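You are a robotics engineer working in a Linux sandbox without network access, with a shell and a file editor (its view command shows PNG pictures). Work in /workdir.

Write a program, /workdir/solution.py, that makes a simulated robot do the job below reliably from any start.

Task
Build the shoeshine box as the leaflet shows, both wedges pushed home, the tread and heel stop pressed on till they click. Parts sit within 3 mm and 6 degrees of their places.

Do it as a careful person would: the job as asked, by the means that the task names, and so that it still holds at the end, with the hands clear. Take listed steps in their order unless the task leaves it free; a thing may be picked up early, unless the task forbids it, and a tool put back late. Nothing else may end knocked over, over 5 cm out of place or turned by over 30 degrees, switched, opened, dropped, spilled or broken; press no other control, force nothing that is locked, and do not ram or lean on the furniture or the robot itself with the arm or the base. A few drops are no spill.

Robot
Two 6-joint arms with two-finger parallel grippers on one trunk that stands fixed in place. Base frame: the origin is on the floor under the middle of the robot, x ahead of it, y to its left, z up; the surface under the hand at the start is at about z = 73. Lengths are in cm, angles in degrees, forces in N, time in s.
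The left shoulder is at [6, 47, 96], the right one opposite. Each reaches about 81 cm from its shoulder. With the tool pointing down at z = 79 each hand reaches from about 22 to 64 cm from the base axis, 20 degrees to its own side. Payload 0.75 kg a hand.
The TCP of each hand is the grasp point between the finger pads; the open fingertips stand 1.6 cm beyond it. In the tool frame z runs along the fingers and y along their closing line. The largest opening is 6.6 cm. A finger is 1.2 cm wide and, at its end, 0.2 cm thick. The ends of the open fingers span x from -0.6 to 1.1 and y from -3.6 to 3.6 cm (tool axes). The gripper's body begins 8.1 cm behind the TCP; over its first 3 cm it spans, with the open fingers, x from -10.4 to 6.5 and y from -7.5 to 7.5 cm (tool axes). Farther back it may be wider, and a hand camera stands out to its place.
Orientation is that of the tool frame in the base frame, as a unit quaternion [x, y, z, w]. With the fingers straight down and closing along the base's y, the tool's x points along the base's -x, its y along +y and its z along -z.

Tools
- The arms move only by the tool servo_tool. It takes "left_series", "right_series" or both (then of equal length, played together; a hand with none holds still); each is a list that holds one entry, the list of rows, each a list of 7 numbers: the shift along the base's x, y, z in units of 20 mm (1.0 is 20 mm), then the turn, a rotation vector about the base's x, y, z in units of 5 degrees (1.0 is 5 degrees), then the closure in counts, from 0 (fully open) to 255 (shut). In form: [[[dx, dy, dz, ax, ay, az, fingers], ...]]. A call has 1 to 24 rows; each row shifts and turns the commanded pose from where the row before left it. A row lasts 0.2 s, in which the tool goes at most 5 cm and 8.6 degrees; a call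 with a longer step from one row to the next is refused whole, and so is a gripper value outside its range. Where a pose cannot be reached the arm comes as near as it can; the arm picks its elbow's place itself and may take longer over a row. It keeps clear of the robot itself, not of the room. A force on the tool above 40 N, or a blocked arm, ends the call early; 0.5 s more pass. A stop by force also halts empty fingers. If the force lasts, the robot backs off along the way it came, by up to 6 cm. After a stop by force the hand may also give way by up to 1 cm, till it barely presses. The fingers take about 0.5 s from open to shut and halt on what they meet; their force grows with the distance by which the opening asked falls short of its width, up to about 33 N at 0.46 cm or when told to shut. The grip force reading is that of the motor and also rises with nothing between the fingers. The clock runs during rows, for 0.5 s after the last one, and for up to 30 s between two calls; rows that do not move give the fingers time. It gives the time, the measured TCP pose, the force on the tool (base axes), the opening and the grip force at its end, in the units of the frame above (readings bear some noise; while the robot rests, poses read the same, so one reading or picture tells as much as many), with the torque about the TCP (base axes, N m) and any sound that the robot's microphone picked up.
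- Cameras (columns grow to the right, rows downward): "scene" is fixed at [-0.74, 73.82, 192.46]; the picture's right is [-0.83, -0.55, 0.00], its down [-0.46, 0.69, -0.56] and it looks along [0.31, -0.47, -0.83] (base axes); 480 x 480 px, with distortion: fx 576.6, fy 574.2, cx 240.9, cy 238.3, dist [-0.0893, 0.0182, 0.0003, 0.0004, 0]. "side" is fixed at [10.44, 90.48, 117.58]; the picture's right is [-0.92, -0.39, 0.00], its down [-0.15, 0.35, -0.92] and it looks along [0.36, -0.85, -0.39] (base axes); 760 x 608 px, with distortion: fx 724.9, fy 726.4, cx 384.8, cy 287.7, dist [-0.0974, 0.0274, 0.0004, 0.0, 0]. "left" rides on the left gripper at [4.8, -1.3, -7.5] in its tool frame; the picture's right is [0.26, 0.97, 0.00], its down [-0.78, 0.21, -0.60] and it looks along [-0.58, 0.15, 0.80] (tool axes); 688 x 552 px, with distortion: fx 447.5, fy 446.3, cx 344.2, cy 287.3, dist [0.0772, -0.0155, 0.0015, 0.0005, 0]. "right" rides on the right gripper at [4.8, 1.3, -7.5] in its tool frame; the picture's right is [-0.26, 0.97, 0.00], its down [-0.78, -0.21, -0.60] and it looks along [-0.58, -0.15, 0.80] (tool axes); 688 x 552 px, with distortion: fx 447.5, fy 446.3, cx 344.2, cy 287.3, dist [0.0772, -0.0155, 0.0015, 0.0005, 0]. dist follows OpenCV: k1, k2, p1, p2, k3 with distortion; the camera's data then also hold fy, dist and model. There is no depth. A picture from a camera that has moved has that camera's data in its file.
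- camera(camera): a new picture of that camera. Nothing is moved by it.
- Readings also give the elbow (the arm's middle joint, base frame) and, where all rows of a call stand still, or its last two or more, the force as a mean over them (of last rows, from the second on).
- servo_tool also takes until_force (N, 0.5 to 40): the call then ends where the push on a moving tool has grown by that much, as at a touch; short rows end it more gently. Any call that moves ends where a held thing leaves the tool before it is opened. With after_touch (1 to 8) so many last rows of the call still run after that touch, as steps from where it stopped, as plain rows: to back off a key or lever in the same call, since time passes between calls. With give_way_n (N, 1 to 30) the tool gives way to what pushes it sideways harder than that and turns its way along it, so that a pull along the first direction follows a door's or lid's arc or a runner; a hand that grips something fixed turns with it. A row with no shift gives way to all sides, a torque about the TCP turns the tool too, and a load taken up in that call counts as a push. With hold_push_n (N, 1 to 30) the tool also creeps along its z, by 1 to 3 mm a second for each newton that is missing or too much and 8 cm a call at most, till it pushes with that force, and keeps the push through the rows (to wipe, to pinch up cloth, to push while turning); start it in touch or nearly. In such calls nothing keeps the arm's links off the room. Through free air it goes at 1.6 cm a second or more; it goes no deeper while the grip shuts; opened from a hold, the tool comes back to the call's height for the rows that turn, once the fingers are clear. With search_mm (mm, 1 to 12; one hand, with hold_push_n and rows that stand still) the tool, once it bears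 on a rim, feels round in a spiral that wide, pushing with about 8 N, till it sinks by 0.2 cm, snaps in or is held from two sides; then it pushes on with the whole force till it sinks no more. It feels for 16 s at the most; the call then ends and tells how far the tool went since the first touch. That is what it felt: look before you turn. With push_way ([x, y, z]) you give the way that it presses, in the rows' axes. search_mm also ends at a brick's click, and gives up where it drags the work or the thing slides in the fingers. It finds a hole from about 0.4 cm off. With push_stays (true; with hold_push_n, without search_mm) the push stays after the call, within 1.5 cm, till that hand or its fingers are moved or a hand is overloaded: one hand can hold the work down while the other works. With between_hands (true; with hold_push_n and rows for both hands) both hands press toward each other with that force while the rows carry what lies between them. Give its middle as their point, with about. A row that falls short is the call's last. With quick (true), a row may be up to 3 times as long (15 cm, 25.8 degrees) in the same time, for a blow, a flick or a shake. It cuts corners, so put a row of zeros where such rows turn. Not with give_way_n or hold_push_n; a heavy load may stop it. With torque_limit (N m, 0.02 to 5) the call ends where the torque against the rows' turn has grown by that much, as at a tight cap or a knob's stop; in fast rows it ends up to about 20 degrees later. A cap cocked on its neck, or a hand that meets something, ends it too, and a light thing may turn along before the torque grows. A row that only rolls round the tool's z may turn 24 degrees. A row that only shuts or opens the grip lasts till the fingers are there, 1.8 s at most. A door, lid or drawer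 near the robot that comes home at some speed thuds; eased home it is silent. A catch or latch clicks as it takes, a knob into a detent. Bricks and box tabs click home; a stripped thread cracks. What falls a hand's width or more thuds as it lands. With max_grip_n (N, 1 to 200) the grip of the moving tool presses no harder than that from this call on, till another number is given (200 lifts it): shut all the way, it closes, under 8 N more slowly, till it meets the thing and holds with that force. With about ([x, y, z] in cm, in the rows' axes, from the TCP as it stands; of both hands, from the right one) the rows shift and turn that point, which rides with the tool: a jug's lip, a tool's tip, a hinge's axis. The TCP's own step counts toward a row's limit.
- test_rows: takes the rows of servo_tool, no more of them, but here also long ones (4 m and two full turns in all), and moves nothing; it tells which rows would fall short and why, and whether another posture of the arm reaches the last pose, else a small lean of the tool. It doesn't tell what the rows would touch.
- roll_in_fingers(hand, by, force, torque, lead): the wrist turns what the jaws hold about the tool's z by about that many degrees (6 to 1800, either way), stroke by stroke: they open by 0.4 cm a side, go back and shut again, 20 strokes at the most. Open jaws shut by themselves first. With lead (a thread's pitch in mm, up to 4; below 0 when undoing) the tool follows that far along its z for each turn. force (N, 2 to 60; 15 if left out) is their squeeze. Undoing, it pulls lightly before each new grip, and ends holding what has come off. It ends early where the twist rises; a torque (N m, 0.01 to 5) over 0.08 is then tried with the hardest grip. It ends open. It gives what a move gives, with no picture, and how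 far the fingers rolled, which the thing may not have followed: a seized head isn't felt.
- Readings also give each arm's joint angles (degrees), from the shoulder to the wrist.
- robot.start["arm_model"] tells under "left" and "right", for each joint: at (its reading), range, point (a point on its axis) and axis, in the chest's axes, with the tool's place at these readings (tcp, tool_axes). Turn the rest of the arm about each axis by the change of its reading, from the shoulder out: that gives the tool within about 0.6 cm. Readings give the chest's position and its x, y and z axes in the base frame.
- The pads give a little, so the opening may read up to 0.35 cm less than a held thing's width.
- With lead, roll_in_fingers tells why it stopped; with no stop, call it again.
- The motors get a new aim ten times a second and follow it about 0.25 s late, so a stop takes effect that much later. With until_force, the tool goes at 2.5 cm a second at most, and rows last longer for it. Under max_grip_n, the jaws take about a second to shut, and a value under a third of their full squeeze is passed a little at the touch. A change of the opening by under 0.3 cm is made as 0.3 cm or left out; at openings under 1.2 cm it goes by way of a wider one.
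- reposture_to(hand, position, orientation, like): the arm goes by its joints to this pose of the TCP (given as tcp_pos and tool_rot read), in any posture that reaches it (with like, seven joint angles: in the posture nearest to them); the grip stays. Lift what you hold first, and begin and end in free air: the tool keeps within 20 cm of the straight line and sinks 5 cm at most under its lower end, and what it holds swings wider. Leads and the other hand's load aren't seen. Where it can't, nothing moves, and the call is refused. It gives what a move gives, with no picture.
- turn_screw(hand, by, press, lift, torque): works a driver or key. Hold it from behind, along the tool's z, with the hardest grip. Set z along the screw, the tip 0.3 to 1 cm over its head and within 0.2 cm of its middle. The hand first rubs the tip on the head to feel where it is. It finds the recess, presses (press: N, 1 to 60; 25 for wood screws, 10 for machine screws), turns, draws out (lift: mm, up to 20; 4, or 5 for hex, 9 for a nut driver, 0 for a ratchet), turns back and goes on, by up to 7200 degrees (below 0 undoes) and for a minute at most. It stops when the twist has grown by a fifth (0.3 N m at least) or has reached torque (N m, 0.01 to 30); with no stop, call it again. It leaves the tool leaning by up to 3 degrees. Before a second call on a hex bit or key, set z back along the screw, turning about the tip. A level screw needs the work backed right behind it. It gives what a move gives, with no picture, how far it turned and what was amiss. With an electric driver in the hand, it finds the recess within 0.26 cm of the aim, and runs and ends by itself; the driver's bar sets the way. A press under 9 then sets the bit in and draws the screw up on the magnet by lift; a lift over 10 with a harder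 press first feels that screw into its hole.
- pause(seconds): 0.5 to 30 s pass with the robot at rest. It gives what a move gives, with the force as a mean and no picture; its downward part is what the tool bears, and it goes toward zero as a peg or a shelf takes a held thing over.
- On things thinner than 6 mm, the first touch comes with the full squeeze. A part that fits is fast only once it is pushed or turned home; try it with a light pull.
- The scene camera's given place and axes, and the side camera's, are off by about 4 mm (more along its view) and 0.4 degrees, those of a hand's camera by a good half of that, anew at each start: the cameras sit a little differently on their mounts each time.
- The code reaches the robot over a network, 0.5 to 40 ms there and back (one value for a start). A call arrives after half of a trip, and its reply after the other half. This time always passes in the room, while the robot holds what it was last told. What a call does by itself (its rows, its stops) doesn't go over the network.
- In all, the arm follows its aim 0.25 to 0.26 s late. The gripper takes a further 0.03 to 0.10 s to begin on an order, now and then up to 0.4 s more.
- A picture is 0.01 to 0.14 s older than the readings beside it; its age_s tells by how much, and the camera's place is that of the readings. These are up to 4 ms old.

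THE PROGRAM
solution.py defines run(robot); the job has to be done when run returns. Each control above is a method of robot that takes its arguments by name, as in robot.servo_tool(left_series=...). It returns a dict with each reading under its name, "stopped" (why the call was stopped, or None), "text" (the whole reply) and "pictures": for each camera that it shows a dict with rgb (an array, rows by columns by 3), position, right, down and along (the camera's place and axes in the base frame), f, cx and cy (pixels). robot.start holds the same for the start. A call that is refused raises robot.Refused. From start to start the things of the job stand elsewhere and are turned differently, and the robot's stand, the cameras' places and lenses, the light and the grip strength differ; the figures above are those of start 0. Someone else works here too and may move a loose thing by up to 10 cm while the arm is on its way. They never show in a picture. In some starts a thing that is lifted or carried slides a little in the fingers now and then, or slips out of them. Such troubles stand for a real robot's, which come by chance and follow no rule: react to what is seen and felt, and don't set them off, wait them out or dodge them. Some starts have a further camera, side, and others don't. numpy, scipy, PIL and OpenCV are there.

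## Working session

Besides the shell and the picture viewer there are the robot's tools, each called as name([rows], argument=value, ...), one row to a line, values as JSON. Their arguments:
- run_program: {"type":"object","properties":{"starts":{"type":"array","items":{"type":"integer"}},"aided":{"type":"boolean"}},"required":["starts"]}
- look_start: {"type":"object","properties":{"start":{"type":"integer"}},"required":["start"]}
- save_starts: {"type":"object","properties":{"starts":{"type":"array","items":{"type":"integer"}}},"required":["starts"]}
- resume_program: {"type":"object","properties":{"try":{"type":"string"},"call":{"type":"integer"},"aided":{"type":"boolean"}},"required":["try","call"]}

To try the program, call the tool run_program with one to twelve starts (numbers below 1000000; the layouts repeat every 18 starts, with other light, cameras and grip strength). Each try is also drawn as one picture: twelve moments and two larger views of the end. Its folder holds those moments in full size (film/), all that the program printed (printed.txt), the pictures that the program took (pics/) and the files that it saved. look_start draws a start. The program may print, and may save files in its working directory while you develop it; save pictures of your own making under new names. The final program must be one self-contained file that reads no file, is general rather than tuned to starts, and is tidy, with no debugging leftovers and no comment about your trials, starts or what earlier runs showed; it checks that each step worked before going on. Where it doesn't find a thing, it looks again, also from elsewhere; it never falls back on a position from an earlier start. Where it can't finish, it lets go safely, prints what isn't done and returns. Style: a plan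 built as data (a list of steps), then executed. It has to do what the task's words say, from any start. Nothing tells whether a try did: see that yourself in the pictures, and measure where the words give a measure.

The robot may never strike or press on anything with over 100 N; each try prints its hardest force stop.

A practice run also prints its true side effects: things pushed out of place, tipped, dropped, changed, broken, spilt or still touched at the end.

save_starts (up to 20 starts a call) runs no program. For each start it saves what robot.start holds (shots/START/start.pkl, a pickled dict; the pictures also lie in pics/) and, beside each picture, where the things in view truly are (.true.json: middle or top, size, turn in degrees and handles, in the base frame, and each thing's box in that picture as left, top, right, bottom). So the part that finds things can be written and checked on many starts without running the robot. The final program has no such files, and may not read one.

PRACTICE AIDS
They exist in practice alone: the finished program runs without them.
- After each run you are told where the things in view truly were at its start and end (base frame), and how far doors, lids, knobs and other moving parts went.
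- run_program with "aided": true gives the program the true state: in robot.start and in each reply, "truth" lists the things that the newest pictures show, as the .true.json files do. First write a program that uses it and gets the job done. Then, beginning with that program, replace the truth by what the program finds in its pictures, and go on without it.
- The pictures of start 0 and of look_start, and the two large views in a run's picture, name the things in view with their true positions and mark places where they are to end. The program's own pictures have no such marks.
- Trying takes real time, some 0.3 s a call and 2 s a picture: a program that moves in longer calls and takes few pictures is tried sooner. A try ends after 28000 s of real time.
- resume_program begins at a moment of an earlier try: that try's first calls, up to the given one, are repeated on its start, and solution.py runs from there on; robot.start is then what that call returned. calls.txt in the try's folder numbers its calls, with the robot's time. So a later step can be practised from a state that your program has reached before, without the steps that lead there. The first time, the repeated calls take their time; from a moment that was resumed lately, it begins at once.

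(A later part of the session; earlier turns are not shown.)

```bash
cd /workdir; cat > /tmp/t1.py <<'EOF'
exec(open('/workdir/dev/lab.py').read())
run='027_start79'; shop=ck(run,1122); L=logof(run); cal=shop.rig.calibration
for i in range(1130,1145):
    n,kw,r=L[i]
    if 'right_tcp_pos' in r:
        q=readq(r,'right'); T=cal['right'].forward(q)
        print(i,n,len(kw.get('right_series',[[]])[0]),'read',np.array(r['right_tcp_pos']),'true',T[:3,3],'tip',carry(T,np.array([0.22,0,TIP])),T[:3,2],q,r['right_wrist_force'],r['stopped'], 'crowd',crowding(shop.rig.arms['right'],q,0.0), 'room',shop.scene.room(shop.rig.arms['right'],q[None],0.0,shop.scene.things))
print(shop.table.edge, shop.loose(FOOTREST)[0].middle)
track(run,'footrest',1000,1200)
print(L[1140][2]['text'])
EOF
python /tmp/t1.py; ls runs/027_start79/film; cat src/15_body.py
```

```text
1131 servo_tool 24 read [ 25.56 -30.77  82.24] true [ 25.51 -30.    81.61] tip [ 24.93 -31.23  80.57] [-0.25 -0.69 -0.69] [ 51.05  30.94 110.47 -14.55  86.53  23.7 ] [-1.0, -1.6, -6.4] None crowd 0.0 room [3.63]
1132 servo_tool 3 read [ 25.58 -30.75  82.28] true [ 25.53 -29.98  81.65] tip [ 24.95 -31.21  80.61] [-0.25 -0.69 -0.69] [ 51.07  30.9  110.42 -14.58  86.6   23.6 ] [-0.3, -1.6, -0.9] None crowd 0.0 room [3.65]
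1134 servo_tool 2 read [ 25.59 -30.72  82.28] true [ 25.54 -29.94  81.65] tip [ 24.97 -31.18  80.61] [-0.24 -0.69 -0.69] [ 51.12  30.88 110.4  -14.61  86.56  23.66] [-0.9, -1.3, 0.0] None crowd 0.0 room [3.65]
1135 servo_tool 8 read [ 22.52 -34.44  79.46] true [ 22.98 -33.69  79.1 ] tip [ 21.99 -33.97  77.74] [-0.47 -0.17 -0.86] [ 31.83  20.31 129.05   6.31  63.11  25.66] [2.0, 0.7, -3.3] None crowd 0.0 room [3.23]
1136 servo_tool 10 read [ 21.54 -34.82  75.5 ] true [ 22.04 -34.12  75.13] tip [ 21.04 -34.4   73.77] [-0.47 -0.17 -0.86] [ 32.06  26.91 130.83   7.3   54.78  24.31] [5.7, 1.7, 20.7] None crowd 0.0 room [0.01]
1137 servo_tool 4 read [ 21.52 -34.83  75.5 ] true [ 22.03 -34.13  75.14] tip [ 21.04 -34.4   73.77] [-0.47 -0.16 -0.87] [ 32.    26.52 131.31   7.45  54.09  24.24] [3.6, 0.5, 21.0] None crowd 0.0 room [0.02]
1138 servo_tool 4 read [ 21.51 -34.84  75.49] true [ 22.02 -34.14  75.13] tip [ 21.03 -34.41  73.76] [-0.47 -0.16 -0.87] [ 32.03  26.5  131.37   7.41  53.99  24.65] [6.4, 2.8, 24.8] None crowd 0.0 room [0.01]
1139 servo_tool 4 read [ 21.51 -34.85  75.49] true [ 22.02 -34.15  75.14] tip [ 21.04 -34.42  73.76] [-0.46 -0.16 -0.87] [ 32.02  26.34 131.55   7.41  53.72  24.63] [10.7, 2.8, 31.1] None crowd 0.0 room [0.02]
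1140 servo_tool 4 read [ 21.48 -35.03  75.54] true [ 21.99 -34.33  75.19] tip [ 21.01 -34.6   73.81] [-0.46 -0.16 -0.87] [ 31.9   26.14 131.81   7.07  53.66  24.91] [-0.7, -1.3, 1.1] stopped in row 3 (right hand): the force on the tool passed its limit at 50 N (the readings are from after the stop); the commanded pose is now the measured one crowd 0.0 room [0.07]
1141 servo_tool 20 read [ 31.18 -48.75 108.18] true [ 32.12 -48.28 108.4 ] tip [ 32.11 -48.23 106.68] [ 0.13  0.01 -0.99] [ -3.97 -23.   108.89  -0.    89.64   1.07] [-1.5, -1.5, -1.6] None crowd 0.0 room [4.]
1142 reposture_to 0 read [ 31.77 -48.63 107.77] true [ 32.7  -48.14 107.96] tip [ 32.66 -48.11 106.25] [ 0.11  0.01 -0.99] [ -3.3  -21.2  108.17  -0.41  89.7    1.73] [-7.1, -0.1, -6.4] None crowd 0.0 room [4.]
1143 servo_tool 0 read [ 31.82 -48.64 107.81] true [ 32.75 -48.15 108.01] tip [ 32.72 -48.12 106.29] [ 0.11  0.   -0.99] [ -3.22 -21.18 108.08  -0.53  89.65   1.92] [-5.4, 0.0, -5.1] None crowd 0.0 room [4.]
19.7 [ 24.35 -34.58  73.61]
1000 footrest [23.7, -34.9, 73.6] 89.0 0
1144 footrest [24.4, -34.7, 73.6] 88.0 0
clock: 2460.8
left_tcp_pos: [30.3, 49.07, 108.49]
left_tool_rot: [-0.044, 0.998, 0.0, 0.043]
left_wrist_force: [-0.8, 0.1, -0.4]
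left_torque: [-0.04, -0.04, 0.01]
left_opening: 6.57
left_finger_force: 0.0
left_joint angles: [-5.0, -24.9, 0.0, 109.8, 0.2, 90.2, 0.0]
left_elbow: [-1.2, 46.42, 125.68]
right_tcp_pos: [21.48, -35.03, 75.54]
right_tool_rot: [-0.01, 0.961, -0.096, -0.257]
right_wrist_force: [-0.7, -1.3, 1.1]
right_torque: [-0.11, 0.19, 0.09]
right_opening: 0.0
right_finger_force: 0.0
right_joint angles: [31.9, 26.2, 0.0, 131.8, 7.1, 53.8, 24.9]
right_elbow: [21.8, -37.2, 120.29]
right joints allow a turn about the tool's z of: [150.0, -200.0]
chest position: [-0.0, 0.01, 96.0]
chest axes: [[1.0, 0.0, 0.0], [0.0, 1.0, 0.0], [0.0, 0.0, 1.0]]
stops so far: 1, the hardest at 50 N
stopped in row 3 (right hand): the force on the tool passed its limit at 50 N (the readings are from after the stop); the commanded pose is now the measured one
00_0s.png
01_61s.png
02_145s.png
03_284s.png
04_471s.png
05_734s.png
06_1072s.png
07_1325s.png
08_1628s.png
09_2126s.png
10_2620s.png
11_3113s.png


# ---------------------------------------------------------------- the robot's own shape

TIP = 1.7
FINGER_LEVELS = np.array([(TIP, -0.35, 0.8, 0.0, 0.2), (-3.9, -2.35, 2.8, 0.5, 2.7),
                          (-4.6, -2.5, 2.95, 0.6, 2.9), (-7.0, -1.7, 2.1, 1.0, 2.9)])


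def finger_points(heights, grown=0.0):
    """Points round one finger's cross sections, with y counted outward from its pad, too close for a board between."""
    rows = [[np.interp(-z, -FINGER_LEVELS[:, 0], column) for column in FINGER_LEVELS.T] for z in heights]
    return np.array([(x, y, z + grown) for z, x0, x1, y0, y1 in rows
                     for y, step in ((y0 - grown / 2, 2.5), (y1 + grown, 0.85))
                     for x in np.linspace(x0 - grown, x1 + grown, max(int((x1 - x0) / step) + 2, 3))])


FINGER_SKIN = finger_points([TIP, 1.1, 0.5, -0.2, -1.0, -1.9, -2.9, -3.9, -4.6, -5.8])
FINGER_SHADE = np.unique(ConvexHull(finger_points(FINGER_LEVELS[:, 0], 0.2)).equations.round(4), axis=0)
HAND_BALLS = np.array(
    [(x, y, -8.65, 1.2) for x in (-2.0, -0.5, 1.0) for y in np.linspace(-6.4, 6.4, 9)]
    + [(3.6, 1.3, -8.5, 1.1), (5.5, 1.3, -8.0, 1.5), (-0.6, 0, -11.6, 3.0), (-0.3, 0, -15.5, 3.4), (0, 0, -20, 3.8),
       (-4.5, 0, -12.2, 2.0), (-7.6, 0, -12.2, 2.9), (-9.6, 0, -11.2, 2.9)])


def hand_balls(side, opening):
    """Balls (x, y, z, radius) in the tool frame that stand for the fingers and the hand."""
    finger = np.c_[FINGER_SKIN, np.zeros(len(FINGER_SKIN))] + np.multiply.outer(opening, [(0, 0.5, 0, 0)])
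    hand = np.broadcast_to(HAND_BALLS * (1, SIDES[side], 1, 1) + (0, 0, 0, 0.3), np.shape(opening) + HAND_BALLS.shape)
    return np.concatenate([finger, finger * (1, -1, 1, 1), hand], -2)


def link_balls(linkage, q):
    """Balls (x, y, z, radius) in the base frame that stand for the upper arm and the forearm."""
    pivots = linkage.chain(q)[1]
    steps = np.linspace(0.15, 1, 6)[:, None]
    spans = [pivots[..., k, None, :] * (1 - steps) + pivots[..., k + 1, None, :] * steps for k in (1, 2)]
    centres = np.concatenate(spans, -2)
    return np.concatenate([centres, np.full(centres.shape[:-1] + (1,), 4.0)], -1)


class Posture:
    """An arm as it truly stands."""

    def __init__(self, linkage, q, opening):
        self.linkage, self.q, self.opening, self.tool = linkage, q, opening, linkage.forward(q)

    def balls(self):
        hand = HAND_BALLS * (1, self.linkage.sign, 1, 1)
        return np.vstack([np.c_[carry(self.tool, hand[:, :3]), hand[:, 3]], link_balls(self.linkage, self.q)])

    def hides(self, eye, points, own):
        hidden = np.zeros(len(points), bool)
        back = inverse(self.tool)
        for s in (1, -1):
            start, ends = (carry(back, p) * (1, s, 1) - Y * self.opening / 2 for p in (eye, points))
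            here, there = (p @ FINGER_SHADE[:, :3].T + FINGER_SHADE[:, 3] for p in (start, ends))
            outer = here > 0
            with np.errstate(divide="ignore", invalid="ignore"):
                enter = np.where(there[:, outer] < 0, here[outer] / (here - there)[:, outer], 2).max(1)
                leave = np.where(there[:, ~outer] > 0, here[~outer] / (here - there)[:, ~outer], 1).min(1)
            hidden |= enter < leave
        if not own:
            balls, rays = self.balls(), points - eye
            length = np.linalg.norm(rays, axis=1, keepdims=True)
            along = rays / length @ (balls[:, :3] - eye).T
            off = ((balls[:, :3] - eye) ** 2).sum(1) - along ** 2
            hidden |= ((off < (balls[:, 3] + 0.4) ** 2) & (along > 0) & (along < length)).any(1)
        return hidden
```

```bash
cd /workdir; cat src/60_assembly.py
```

```text
# ---------------------------------------------------------------- the box and its joints

SEATS = {
    FLOOR: [at()],
    END: [at(-11.5, 0, 1.7, 90), at(11.5, 0, 1.7, 90)],
    SIDE: [at(0, -6.2, 1.7), at(0, 6.2, 1.7)],
    DIVIDER: [at(-3.8, 0, 1.7, 90), at(3.8, 0, 1.7, 90)],
    BRIDGE: [at(0, 0, 15.2)],
    WEDGE: [at(12, 0, 16.6, 180), at(-12, 0, 16.6)],
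    PILLAR: [at(5, 0, 16.6), at(-5, 0, 16.6)],
    FOOTREST: [at(0, 0, 20.0)],
    TREAD: [at(5, 0, 21.2)],
    HEEL: [at(-7.6, 0, 21.2, 90)],
}


@dataclass
class Joint:
    """How a kind of part goes in: onto which kind, touching it where, and along which way of its own.

    Counted back along that way from the seat, it hovers at clear, meets its mate at entry and is let go at rest.
    """
    onto: Kind
    touches: list
    clear: float
    entry: float
    rest: float = 0.0
    spare: float = 0.3
    way: np.ndarray = field(default_factory=lambda: -Z)


JOINTS = {
    END: Joint(FLOOR, [(3.5, 0, 0), (-3.5, 0, 0)], 3.2, 1.2),
    SIDE: Joint(END, [(11.5, 0, 3.5), (-11.5, 0, 3.5)], 9.0, 3.5),
    DIVIDER: Joint(SIDE, [(6.2, 0, 3.5), (-6.2, 0, 3.5)], 9.0, 3.5),
    BRIDGE: Joint(END, [(11.5, 0, 4.0), (-11.5, 0, 4.0)], 6.3, 4.2),
    WEDGE: Joint(END, [(0.5, 0, 0.5)], 4.7, 2.9, 0.4, 1.0, X),
    PILLAR: Joint(BRIDGE, [(0, 0, 0)], 3.1, 1.1),
    FOOTREST: Joint(PILLAR, [(5, 0, 0.5), (-5, 0, 0.5)], 3.1, 1.1),
    TREAD: Joint(FOOTREST, [(2.2, 0, 0), (-2.2, 0, 0)], 2.8, 0.8, spare=0.6),
    HEEL: Joint(FOOTREST, [(1.3, 0, 0), (-1.3, 0, 0)], 2.8, 0.8, spare=0.6),
}


def mates(shop, kind, seat):
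    """For each touch of a part in this seat, the part of the box that it touches there."""
    built = [thing for thing in shop.box if thing.kind is JOINTS[kind].onto]
    return [min(built, key=lambda thing: np.linalg.norm(thing.seat[:3, 3] - point))
            for point in carry(seat, JOINTS[kind].touches)]


def target(shop, kind, seat):
    """The pose in which a part fits its mates as they truly stand."""
    touches, met = carry(seat, JOINTS[kind].touches), mates(shop, kind, seat)
    frames = [mate.pose @ inverse(mate.seat) for mate in met]
    points = np.array([carry(pose, point) for pose, point in zip(frames, touches)])
    yaw = heading(frames[0])
    if met[0] is not met[-1]:
        is_now, should = (np.degrees(np.arctan2(*(p[0] - p[1])[1::-1])) for p in (points, touches))
        yaw = is_now - should
    return frame(place=points.mean(0)) @ at(yaw=yaw) @ frame(place=-touches.mean(0)) @ seat


def drawn_back(kind, pose, far):
    """A part's pose so far before its seat. One that slides in sideways is kept a little above its bed."""
    way = JOINTS[kind].way
    return pose @ frame(place=-far * way + (1 + way[2]) * np.clip(0.1 * (far - 0.3), 0, 0.25) * Z)


def approach(kind, pose):
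    """Where a part that belongs in a pose is let go, and the shifts from there that it passes on the way."""
    joint = JOINTS[kind]
    rest, *before = (drawn_back(kind, pose, far) for far in (joint.rest, joint.entry, joint.clear))
    return rest, [stop[:3, 3] - rest[:3, 3] for stop in before]


def beside(kind, pose, goal):
    """How far each touch of a part lies from its place, in the part's axes."""
    return (carry(pose, JOINTS[kind].touches) - carry(goal, JOINTS[kind].touches)) @ goal[:3, :3]


def sits(kind, off):
    joint = JOINTS[kind]
    return (np.abs(off) < 0.35 + np.abs(joint.way) * (joint.rest + joint.spare - 0.35)).all()


def seated(shop, seat):
    return next((thing for thing in shop.box if thing.seat is seat), None)


# ---------------------------------------------------------------- getting the floor to where both hands can work

def foreseen(shop, part):
    """Where a loose part will go, its shifts on the way, and the things that will stand around by then."""
    kind, earlier = part.kind, list(SEATS)[:list(SEATS).index(part.kind)]
    free = [shop.site @ seat for seat in SEATS[kind] if not seated(shop, seat)]
    alike = sorted(shop.loose(kind), key=lambda thing: -thing.middle[1])
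    pose = sorted(free, key=lambda pose: -pose[1, 3])[min(alike.index(part), len(free) - 1)]
    built = [Thing(other, shop.site @ seat) for other in earlier for seat in SEATS[other]]
    return *approach(kind, pose), built + [thing for thing in shop.scene.but(part) if thing.kind not in earlier]


def move_aside(shop, part, waiting=()):
    note("move aside", part.kind.name, part.middle)
    bring_within_reach(shop, part, *foreseen(shop, part), waiting)


def drags(start, site):
    """Ways to slide the floor to a site, as equally many poses each: turning early, late, and either way round."""
    steps, ways = np.linspace(0, 1, 13), []
    swing = wrapped(heading(site) - heading(start), 180)
    for angle, early in itertools.product((swing, swing - 180 * np.sign(swing))[:1 + (abs(swing) > 70)], (0.5, 0.1, 0.9)):
        turned, moved = (np.interp(steps, (0, 0.5, 1), (0, share, 1)) for share in (early, 1 - early))
        ways.append(at(*(start[:2, 3] + moved[:, None] * (site - start)[:2, 3]).T, TABLE, heading(start) + turned * angle))
    return np.array(ways)


def best_drag(shop, way, things):
    """The cost, arm and grasp for sliding the floor along a way by the strip beyond a slot, and how far that goes."""
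    best = (np.inf, None, None, 0)
    for arm in shop.arms:
        first = hold_costs(shop.scene, arm, STRIP_GRASPS, way[:1], [], things)[0] + [grasp.cost for grasp in STRIP_GRASPS]
        choices = [STRIP_GRASPS[g] for g in np.argsort(first)[:40]]
        along = np.maximum.accumulate(hold_costs(shop.scene, arm, choices, way[::2], [], things)) + [g.cost for g in choices]
        costs = (along + 3 * np.arange(len(along))[::-1, None])[2:]
        last, g = np.unravel_index(costs.argmin(), costs.shape)
        best = min(best, (costs[last, g], arm, choices[g], 2 * last + 5), key=cheapness)
    return best


def bridge_lane(shop, site):
    """The best place for the bridge to wait, between the site and the robot."""
    fixed = table_plan(shop.scene.of(RACK, TRAY, SIDE))
    lanes = [Thing(BRIDGE, at(max(27.3, shop.scene.surroundings.edge + 3.3), y, TABLE, 90)) for y in site[1, 3] + np.arange(-12, 13)]
    return min(lanes, key=lambda lane: abs(lane.middle[1] - site[1, 3]) / 4 + 20 * max(1.5 - fixed(lane.skin).min(), 0)
               + sum(part.kind.reach / 2 for part in shop.loose(*SMALL_KINDS, FOOTREST) if gap_between([part], [lane]) < 1))


def choose_site(shop, bother):
    """Picks the place for the box, for easy reach and with few parts in the way. Returns the floor's way there.

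    The bother is the cost of moving the floor at all.
    """
    floor, surroundings, solid = shop.needed(FLOOR)[0], shop.scene.surroundings, shop.scene.of(RACK, TRAY, SIDE, DIVIDER, END)
    fixed, rim, options = table_plan(solid), FLOOR.skin[FLOOR.skin[:, 2] > 1][::4], []
    loose = [(part.kind, part.skin[::len(part.kind.skin) // 40 + 1]) for part in shop.loose(*SMALL_KINDS, BRIDGE, FOOTREST)]
    nearest = max(41, surroundings.edge + 16.8)
    grid = itertools.product(np.arange(nearest, 50), np.arange(-4, 9), (86, 91, 96))
    for x, y, yaw in [(*floor.pose[:2, 3], heading(floor.pose) % 180), *grid]:
        ways = drags(floor.pose, at(x, y, TABLE, yaw))
        points = carry(ways, rim)
        tight = np.minimum(fixed(points), surroundings.distance(points) + 0.5).min(2)
        costs = (((x - 38) / 2.7) ** 2 + ((y - 2.5) / 2.7) ** 2 + ((yaw - 91) / 5) ** 2 + max(0.8 * (x - 43) - y, 0) ** 2
                 + 2 * np.maximum(2 - tight[:, -1], 0) ** 2 + bother * bool(options) + 0.1 * np.arange(len(ways))
                 + 40 * np.maximum(np.minimum(tight[:, 0] - 0.3, 1.0) - tight.min(1), 0))
        evicts = np.zeros(len(ways), bool)
        for kind, skin in loose:
            gaps = (np.abs(carry(inverse(ways), skin)[..., :2]) - FLOOR.half[:2]).max(-1).min(-1)
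            crowded = (gaps.min(1) < np.minimum(gaps[:, 0] - 0.2, 0.8)) | (gaps[:, -1] < 1.2)
            if kind is BRIDGE:
                evicts = crowded = crowded | (np.abs(carry(inverse(ways[0, -1]), skin.mean(0))[:2]) < (19, 13.2)).all()
                costs = costs + crowded * (2.5 + 40 * np.maximum(nearest - 9.7 - points[..., 0].min((1, 2)), 0) + 40 * (x < nearest))
            costs = costs + 1.5 * crowded
        options += zip(costs, ways, evicts)
    best = (np.inf,)
    for cost, way, evicts in sorted(options, key=cheapness)[:25]:
        if cost < best[0] - 1:
            moves = apart(way[0], way[-1])[0] + apart(way[0], way[-1])[1] > 1.5
            best = min(best, (cost + (best_drag(shop, way, solid)[0] if moves else 0), way, evicts), key=cheapness)
    if np.isinf(best[0]):
        raise Trouble("no hand can drag the floor")
    cost, way, evicts = best
    shop.site = at(*way[-1, :2, 3], TABLE, heading(way[-1]) % 180)
    shop.reserved = [Thing(FLOOR, pose) for pose in way] + [bridge_lane(shop, shop.site)] * int(evicts)
    note("site", cost, shop.site[:2, 3], heading(shop.site), "from", floor.pose[:2, 3], heading(floor.pose), "to", heading(way[-1]), evicts)
    return way


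def in_the_way(shop, cleared):
    """The next loose part that has to be moved before the floor goes to its site, if any."""
    swept, now = table_plan(shop.reserved[1:]), table_plan(shop.reserved[:1])
    for part in shop.loose(*SMALL_KINDS) + shop.loose(FOOTREST):
        gap = swept(part.skin).min()
        if gap < max(min(0.7, now(part.skin).min() - 0.3), 0.1):
            return part
        if gap < 10 and part not in cleared and part.kind is not FOOTREST:
            cleared.append(part)
            if taking_cost(shop, part, foreseen(shop, part)[2]) > min(taking_cost(shop, part, shop.scene.but(part)), 30) + 3:
                return part
    bridge = shop.needed(BRIDGE)[0]
    if shop.reserved[-1].kind is BRIDGE and (bridge not in cleared or table_plan(shop.reserved[1:-1])(bridge.skin).min() < 0.1):
        cleared.append(bridge)
        return bridge
    return None


def drag(shop, floor, way):
    cost, arm, grasp, count = best_drag(shop, way, shop.scene.but(floor))
    if np.isinf(cost):
        near = sorted(shop.loose(*SMALL_KINDS), key=lambda part: table_plan(shop.reserved)(part.middle))
        if not near:
            raise Trouble("no hand can drag the floor")
        return move_aside(shop, near[0])
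    note(" drag", arm.side, cost, count, (floor.pose @ grasp.pose)[:3, 2:].T.ravel())
    shop.reach_for(arm, floor, grasp)
    tools = np.vstack([between(a, b, 0.6, 2) for a, b in zip(way, way[1:count])]) @ inverse(way[0]) @ arm.tool
    try:
        shop.rig.follow(arm, arm.solve(tools), dwell=2)
        lag = (tools[-1] - arm.tool)[:3, 3] * (1, 1, 0)
        shop.rig.slide(arm, shifted(tools[-1], lag.clip(-2, 2)), 0.4)
        shop.rig.slide(arm, arm.tool)
    finally:
        shop.let_go(arm)
        floor.pose = at(*floor.pose[:2, 3], TABLE, heading(floor.pose))
    shop.inspect(floor, 7)


def lay_floor(shop):
    """Clears a site that both hands reach well and drags the floor there."""
    floor, bridge, cleared, bother = shop.needed(FLOOR)[0], shop.needed(BRIDGE)[0], [], 3
    empty_hands(shop)
    shop.inspect(floor)
    for _ in range(16):
        way = choose_site(shop, bother)
        if taking_cost(shop, bridge, []) > AWKWARD:
            shop.inspect(bridge)
            loosen(shop, bridge)
        elif part := in_the_way(shop, cleared):
            move_aside(shop, part)
        elif sum(apart(way[0], way[-1])) > 1.5:
            drag(shop, floor, way)
            bother *= 1.6
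        else:
            floor.pose, floor.seat, shop.reserved = shop.site, SEATS[FLOOR][0], []
            return
    raise Trouble("the floor does not get to its site")


# ---------------------------------------------------------------- putting parts into their seats

DITHER = np.array([(0, 0), (0, 0), (1, 0), (-1, 0), (0, 1), (0, -1), (1, 1), (-1, -1), (1, -1), (-1, 1)]) * 0.1


def measure_box(shop, views, own=(), groups=(), shift=0.25):
    """Measures the box as a whole, and then some of its parts each on its own."""
    whole = Group([thing for thing in shop.box if not any(thing in group.things for group in groups)],
                  lying(shift, 3 * shift, 0.05, 0.1))
    shop.measure(views, [whole, *groups])
    if shop.has_moved(views, whole, lying(1.5, 5, 0.01, 0.01)):
        shop.measure(views, [whole, *groups])
    if whole.support < 0.35:
        raise Trouble("the box is not where it was")
    singles = [Group([thing], lying(0.06, 0.4, 0.04, 0.3)) for thing in own]
    shop.measure(views, singles + [Group(g.things, g.spread / 3) for g in groups], 4)


class Insertion:
    """Guides the part that an arm holds into its seat, while the other hand watches."""

    BITE = 0.33

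    def __init__(self, shop, arm, seat):
        self.shop, self.rig, self.arm, self.seat, self.part = shop, shop.rig, arm, seat, arm.held
        self.kind, self.joint, self.eye = arm.held.kind, JOINTS[arm.held.kind], shop.rig.other(arm)
        self.mates, self.aside = list(dict.fromkeys(mates(shop, self.kind, seat))), np.zeros(3)

    @property
    def goal(self):
        return target(self.shop, self.kind, self.seat)

    @property
    def tip(self):
        return carry(self.part.pose, np.mean(self.joint.touches, 0))

    @property
    def lefts(self):
        """How far each touch of the part still is from its place."""
        return -beside(self.kind, self.part.pose, self.goal) @ self.joint.way

    @property
    def left(self):
        return self.lefts.mean()

    @property
    def off(self):
        """How far the part's touches lie beside their way."""
        return beside(self.kind, self.part.pose, drawn_back(self.kind, self.goal, self.left))

    def tool_at(self, far):
        return drawn_back(self.kind, self.goal, far) @ frame(place=self.aside) @ inverse(self.arm.grasp)

    def hover(self, far):
        return self.tool_at(far)

    def dip(self):
        self.rig.slide(self.arm, self.tool_at(self.joint.entry - 0.5), 0.2)

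    def draw_back(self, far):
        self.rig.slide(self.arm, shifted(self.arm.tool, (self.left - far) * self.goal[:3, :3] @ self.joint.way), 0.5)

    def watch(self, views, count, shift):
        shop, arm = self.shop, self.arm
        shop.check_grip(arm)
        mouth = carry(drawn_back(self.kind, self.goal, self.joint.entry), np.mean(self.joint.touches, 0))
        last = self.tool_at(self.joint.rest)
        views = shop.look(self.eye, [self.part, *self.mates], mouth, count, [*views, shop.picture(arm)],
                          spared=arm.solve(np.array([last, backed(last)])))
        held = shop.in_hand(arm, shift, 12 * shift)
        measure_box(shop, views, self.mates, [held], shift)
        if shop.has_slid(arm, views, held.support):
            measure_box(shop, views, self.mates, [shop.in_hand(arm, 0.1, 1.2)], shift)
        note("  seen", self.left, self.off.ravel())
        return views

    def astray(self, tool):
        """How far the part's touches lie beside where they would be with the tool in a pose."""
        off = beside(self.kind, self.part.pose, tool @ self.arm.grasp)
        return np.abs(off * (1 - np.abs(self.joint.way))).max()

    def enter(self):
        """Feels for the mouth of the joint, with a new look after each miss."""
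        arm, joint, near = self.arm, self.joint, self.joint.entry + 0.4
        views = self.watch([], 2, 0.22)
        self.rig.settle(arm, self.hover(joint.clear), self.tip, (0.15, 0.15, 0.3))
        for attempt, aside in enumerate(DITHER):
            self.aside = np.r_[aside, 0] if joint.way[2] else np.r_[0, aside]
            self.rig.settle(arm, self.hover(near), self.tip, (0.08, 0.08, 0.2), 0.8)
            earlier = [] if attempt else views
            self.watch([*earlier, self.shop.picture(self.eye)], 2 if attempt else 3, 0.12 if attempt else 0.08)
            if self.astray(self.hover(near)) > 0.06:
                self.rig.settle(arm, self.hover(near), self.tip, (0.05, 0.05, 0.2))
            note("  mouth", self.left, self.off.ravel())
            self.dip()
            note("  pecked", self.left, self.off.ravel(), self.rig.reply[arm.side + "_wrist_force"])
            if self.left < joint.entry - self.BITE and not self.caught() and self.push_in():
                return
            self.draw_back(near)
        raise Trouble(f"the {self.kind.name} does not go in")

    def caught(self):
        """Says whether a long part has gone in at one end only and swung in the fingers. That swing is taken back."""
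        if np.ptp(self.joint.touches, axis=0).max() < 9:
            return False
        self.watch([self.shop.picture(self.eye)], 0, 0.12)
        if np.ptp(self.lefts) < 0.35 or self.lefts.max() < self.joint.entry - 0.25:
            return False
        note("  CAUGHT", self.lefts)
        self.rig.slide(self.arm, self.tool_at(self.lefts.max()), 0.2)
        return True

    def push_in(self):
        """Pushes on in short steps, and says whether the part got to where it is let go."""
        stalls, rest = 0, self.joint.rest
        while self.left > rest + 0.06 and stalls < 2:
            before = self.left
            self.rig.slide(self.arm, self.tool_at(max(before - 0.9, rest - 0.25 - 0.2 * stalls)), 0.3)
            note("  pushed", self.left, self.off.ravel(), self.rig.reply[self.arm.side + "_wrist_force"])
            stalls += self.left > before - 0.1
        return self.left < rest + max(self.joint.spare, 0.4 * (self.joint.entry - rest))

    def run(self):
        """Puts the part in and lets it go. A hold that fails twice is not used again."""
        self.arm.tries += 1
        with self.shop.shunning(self.tool_at(self.joint.rest)) if self.arm.tries > 1 else nullcontext():
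            self.shop.travel(self.arm, self.hover(self.joint.clear))
            try:
                self.enter()
            except Trouble:
                self.draw_back(self.joint.clear)
                raise
        self.rig.slide(self.arm, self.arm.tool)
        self.part.seat = self.seat
        self.shop.let_go(self.arm)


class SlantedInsertion(Insertion):
    """An end board's tab has no lead-in across its thickness. So the board is held aslant, one edge of the tab
    is dipped into the slot and laid against its wall, and the board is raised upright along that wall."""

    BITE, SLANT, SLACK = 0.2, 20, 0.33
    STOPS = [(0.2, 0.33, 1.0), (0.22, -0.1, 0.92), (0.4, -0.3, 0.75), (0.62, -0.45, 0.55)]

    def __init__(self, shop, arm, seat):
        super().__init__(shop, arm, seat)
        self.wall = min((1, -1), key=self.cost)

    def cost(self, wall):
        poses = np.array([self.slanted(wall, depth, self.SLACK, 1) for depth in (-2, 0.2)])
        costs = hold_costs(self.shop.scene, self.arm, [self.arm.hold], poses, [], self.shop.scene.but(self.part))
        return min(costs.max(), 2 * SHUNNED + strain(self.arm.solve(poses @ inverse(self.arm.grasp))).max())

    def slanted(self, wall, depth, slack, share):
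        """The board's pose with its tab so deep in the slot and so far from a wall, at a share of the whole slant."""
        over_wall = frame(turn(X, -wall * share * self.SLANT), self.aside + wall * (0.66 - slack) * Y)
        return self.goal @ over_wall @ at(0, -wall * 0.6, self.joint.entry - depth)

    def hover(self, far):
        return self.slanted(self.wall, self.joint.entry - far, self.SLACK, 1) @ inverse(self.arm.grasp)

    def dip(self):
        stops = [self.slanted(self.wall, *stop) @ inverse(self.arm.grasp) for stop in self.STOPS]
        self.rig.settle(self.arm, stops[0], self.tip, (0.15, 0.15, 0.08), 0.25, 2)
        note("  dipped", twist_to(stops[0] @ self.arm.grasp, self.part.pose))
        path = [self.rig.line(self.arm, end, 0.2, start) for start, end in zip(stops, stops[1:])]
        self.rig.follow(self.arm, np.vstack(path), dwell=2)


def misfit(shop, part, count=2):
    """Looks at a part in the box, and returns for each of its touches how far that is from its place.

    If the part does not show, that is unknown, and the next look for it starts from its place.
    """
    joint, eye = JOINTS[part.kind], max(shop.arms, key=lambda arm: np.linalg.norm(arm.tool[:3, 3] - part.middle))
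    views = shop.look(eye, [part], part.middle, count, [shop.picture(arm) for arm in shop.arms])
    group = Group([part], spread(part.pose, 0.12 + 0.15 * np.abs(joint.way), np.full(3, 8 / max(part.kind.reach, 4))))
    measure_box(shop, views, groups=[group])
    goal = target(shop, part.kind, part.seat)
    off = beside(part.kind, part.pose, goal)
    note(" MISFIT", part.kind.name, off.ravel(), spin_of(goal[:3, :3].T @ part.pose[:3, :3]), group.support)
    if group.support < 0.42:
        part.pose, off = goal, off * np.nan
    return off


def mount(shop, kind, seat):
    """Takes a loose part of this kind and puts it into its seat."""
    pose, shifts = approach(kind, target(shop, kind, seat))
    arm = next((arm for arm in shop.arms if arm.held and arm.held.kind is kind and hold_costs(
        shop.scene, arm, [arm.hold], pose[None], shifts, shop.scene.but(arm.held)).max() < SHUNNED), None)
    empty_hands(shop, arm)
    if arm is None:
        part = min(shop.needed(kind), key=lambda thing: min(best_transfer(shop, thing, pose, shifts).cost, 50)
                   + 0.05 * np.linalg.norm(thing.middle - pose[:3, 3]))
        transfer = bring_within_reach(shop, part, pose, shifts)
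        pick_up(shop, part, transfer, pose)
        arm = transfer.arm
    part = arm.held
    (SlantedInsertion if kind is END else Insertion)(shop, arm, seat).run()
    if not sits(kind, misfit(shop, part)) and not sits(kind, misfit(shop, part, 3)):
        part.seat = None
        raise Trouble(f"the {kind.name} does not sit right")


def adopt(shop):
    """Counts those loose parts to the box that have fallen into their seats."""
    for kind, joint in JOINTS.items():
        for seat, part in itertools.product(SEATS[kind], shop.loose(kind)):
            if len(shop.built(joint.onto)) == joint.onto.count and not seated(shop, seat) and part.seat is None:
                goal = target(shop, kind, seat)
                pose = min(part.pose @ kind.twins, key=lambda twin: apart(twin, goal)[1])
                if all(arm.held is not part for arm in shop.arms) and apart(pose, goal)[1] < 10 and sits(kind, beside(kind, pose, goal)):
                    part.pose, part.seat = pose, seat
```

```bash
cd /workdir; cat > /tmp/t1.py <<'EOF'
exec(open('/workdir/dev/lab.py').read())
run='027_start74'; shop=ck(run,1012); L=logof(run); cal=shop.rig.calibration
A=aims_of(L)
for i in range(1002,1018):
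    n,kw,r=L[i]
    if 'right_tcp_pos' in r:
        q=readq(r,'right'); T=cal['right'].forward(q)
        print(i,n,[k[:5] for k in kw],len(kw.get('right_series',[[]])[0]),'read',np.array(r['right_tcp_pos']),'aim',A.get(i,{}).get('right') is not None and A[i]['right'][:3,3],q,r['right_wrist_force'],r['left_wrist_force'],r['stopped'],r['left_tcp_pos'])
track(run,'footrest',1000,1050)
track(run,'pillar',1000,1050)
print(L[1014][2]['text'])
EOF
python /tmp/t1.py; grep -n -A12 "in the way" runs/027_start74/out.txt | head -30
```

```text
1002 servo_tool ['right'] 2 read [ 26.78 -40.9   74.98] aim [ 26.46 -40.92  74.83] [ 40.38  29.42 133.55 -33.96  52.18 -17.42] [3.1, 3.5, -0.1] [-0.2, -3.4, -1.2] None [22.1, -3.7, 88.33]
1003 servo_tool ['right'] 6 read [ 26.58 -40.95  75.86] aim [ 26.43 -40.86  75.84] [ 40.28  27.41 134.12 -32.85  53.34 -19.04] [2.9, 1.4, -8.1] [0.5, -3.6, -0.2] None [22.11, -3.7, 88.34]
1004 servo_tool ['right'] 8 read [ 26.35 -40.87  79.17] aim [ 26.23 -40.82  79.15] [ 40.44  20.35 135.01 -30.06  58.56 -23.87] [-0.7, -0.3, -3.9] [-0.6, -3.3, -0.7] None [22.11, -3.7, 88.35]
1005 servo_tool ['right'] 24 read [ 40.8  -17.1   91.35] aim [ 40.69 -16.74  91.92] [38.08 26.   81.81  6.13 75.83 53.79] [-12.3, -9.8, -3.6] [-0.4, -2.9, -1.4] None [22.13, -3.7, 88.37]
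1006 servo_tool ['right'] 22 read [47.3  -0.22 97.4 ] aim [46.96 -0.02 99.19] [ 38.71  44.42  45.9   34.28  71.55 121.17] [0.0, -1.4, -3.7] [-0.1, -2.5, -0.5] None [22.14, -3.7, 88.39]
1008 servo_tool ['left_'] 0 read [47.3  -0.2  97.42] aim [46.96 -0.02 99.19] [ 38.7   44.49  45.77  34.39  71.63 121.18] [3.5, 3.3, -2.1] [-0.9, -2.0, -1.2] None [30.9, -2.99, 96.9]
1010 servo_tool ['left_'] 0 read [47.29 -0.18 97.44] aim [46.96 -0.02 99.19] [ 38.72  44.5   45.71  34.37  71.66 121.23] [1.7, 1.9, -2.1] [2.9, -14.4, -3.7] None [34.73, 4.49, 101.73]
1011 servo_tool ['left_'] 0 read [47.29 -0.18 97.45] aim [46.96 -0.02 99.19] [ 38.72  44.39  45.93  34.42  71.47 121.12] [2.2, 2.1, -2.3] [2.4, -7.5, -1.7] None [35.3, 8.1, 103.1]
1013 servo_tool ['right'] 5 read [47.25 -0.39 97.43] aim [46.86 -0.27 99.62] [ 37.49  42.52  51.25  39.88  68.1  116.15] [2.0, 1.7, -4.1] [1.5, -5.5, -1.5] None [35.29, 8.14, 103.1]
1014 servo_tool ['right'] 5 read [47.17 -0.48 97.54] aim [46.8  -0.35 99.86] [ 37.42  42.24  51.59  40.04  68.19 115.88] [-5.2, -3.2, -7.0] [1.2, -6.1, -2.5] None [35.28, 8.15, 103.1]
1015 servo_tool ['right'] 4 read [47.37 -0.29 97.51] aim [47.03 -0.1  98.68] [ 37.46  43.06  50.13  39.83  68.66 117.07] [-18.8, -14.9, -6.7] [1.2, -5.9, -1.4] None [35.28, 8.15, 103.11]
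1016 servo_tool ['right'] 6 read [47.71 -0.02 98.76] aim [47.2   0.08 99.67] [ 37.49  44.09  45.88  39.06  70.91 119.54] [-2.1, -1.7, 0.6] [-0.2, -1.9, -0.4] None [35.31, 8.16, 103.11]
1017 servo_tool ['left_'] 0 read [47.67 -0.02 98.63] aim [47.2   0.08 99.67] [ 37.48  44.2   45.93  39.16  71.   119.58] [2.1, 1.5, 0.2] [0.5, 0.2, -1.2] None [30.39, 49.19, 108.41]
1007 footrest [46.9, 2.1, 95.5] 93.0 5
1021 footrest [30.7, -49.3, 105.8] 179.0 48
1047 footrest [46.5, 2.2, 95.9] 94.0 1
1007 pillar [46.9, -3.2, 91.3] 125.0 0
1007 pillar [46.2, 6.6, 91.3] 167.0 0
clock: 2220.1
left_tcp_pos: [35.28, 8.15, 103.1]
left_tool_rot: [0.72, 0.419, 0.383, 0.399]
left_wrist_force: [1.2, -6.1, -2.5]
left_torque: [0.03, -0.13, 0.11]
left_opening: 6.59
left_finger_force: 0.1
left_joint angles: [71.1, 6.6, 0.0, 111.8, -83.2, 49.7, 5.0]
left_elbow: [9.0, 38.11, 125.1]
right_tcp_pos: [47.17, -0.48, 97.54]
right_tool_rot: [0.646, 0.671, 0.22, -0.291]
right_wrist_force: [-5.2, -3.2, -7.0]
right_torque: [0.02, -0.19, -0.16]
right_opening: 3.97
right_finger_force: 31.3
right_joint angles: [37.4, 42.2, 0.0, 51.7, 40.0, 68.1, 115.8]
right_elbow: [25.5, -32.1, 114.22]
right joints allow a turn about the tool's z of: [60.0, -290.0]
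chest position: [-0.0, 0.01, 95.98]
chest axes: [[1.0, 0.0, 0.0], [0.0, 1.0, 0.0], [0.0, 0.0, 1.0]]
342:put in the footrest: something is in the way of the right hand
343-1016 Traceback (most recent call last):
344-  File "solution.py", line 2751, in mount
345-    (SlantedInsertion if kind is END else Insertion)(shop, arm, seat).run()
346-    ~~~~~~~~~~~~~~~~~~~~~~~~~~~~~~~~~~~~~~~~~~~~~~~~~~~~~~~~~~~~~~~~~~~~~^^
347-  File "solution.py", line 2680, in run
348-    self.enter()
349-    ~~~~~~~~~~^^
350-  File "solution.py", line 2637, in enter
351-    self.rig.settle(arm, self.hover(joint.clear), self.tip, (0.15, 0.15, 0.3))
352-    ~~~~~~~~~~~~~~~^^^^^^^^^^^^^^^^^^^^^^^^^^^^^^^^^^^^^^^^^^^^^^^^^^^^^^^^^^^
353-  File "solution.py", line 1355, in settle
354:    raise Trouble(f"something is in the way of the {arm.side} hand")
355:<run_path>.Trouble: something is in the way of the right hand
356-
357-1016 ==== checkpoint put in the footrest clock 2223.3 cpu 352
358-1044    hint side board 0.71 [-0.   -0.04  0.06]
359-1044    stock [('side board', 0.76, 279), ('side board', 0.79, 289), ('divider', 0.87, 189), ('divider', 0.91, 181), ('end board', 0.78, 159), ('end board', 0.77, 301), ('floor', 0.77, 304), ('bridge', 0.8, 296), ('pillar', 0.57, 145), ('pillar', 0.73, 166), ('wedge', 0.55, 37), ('wedge', 0.77, 102)]
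360-1044    hint tread 0.79 [-0.01  0.08  0.04]
361-1044    found tread [0.86 0.8 ] [29.12  4.87 73.78] [0.04 0.02 1.  ]
362-1044 ==== checkpoint put in the footrest clock 2284.5 cpu 363
363-1051   fit 3 | side board 12 922 0.69 [ 0.01  0.02 -0.01  0.05  0.08 -0.23] | footrest 1 364 0.72 [ 0.02 -0.03  0.   -0.32  0.07  0.04]
364-1051   fit 3 | pillar 1 177 0.55 [-0.   -0.01 -0.01  0.03  0.07 -0.  ] | pillar 1 120 0.46 [-0.01 -0.05 -0.02  0.03  0.04 -0.  ] | footrest 1 363 0.74 [-0.    0.03  0.    0.06  0.01  0.02]
365-1051   seen 2.44 [ 0.39 -0.12 -0.08  0.39 -0.14  0.08]
366-1066   fit 8 | side board 12 2595 0.70 [-0.03  0.01  0.01 -0.02  0.18  0.03] | footrest 1 969 0.73 [-0.    0.06 -0.02 -0.03 -0.11 -0.09]
367-1066   fit 8 | pillar 1 395 0.46 [-0.02  0.01 -0.01  0.08  0.03 -0.02] | pillar 1 275 0.42 [ 0.01 -0.01 -0.02 -0.01  0.08  0.  ] | footrest 1 967 0.73 [-0.01  0.01 -0.    0.04  0.01  0.02]
```

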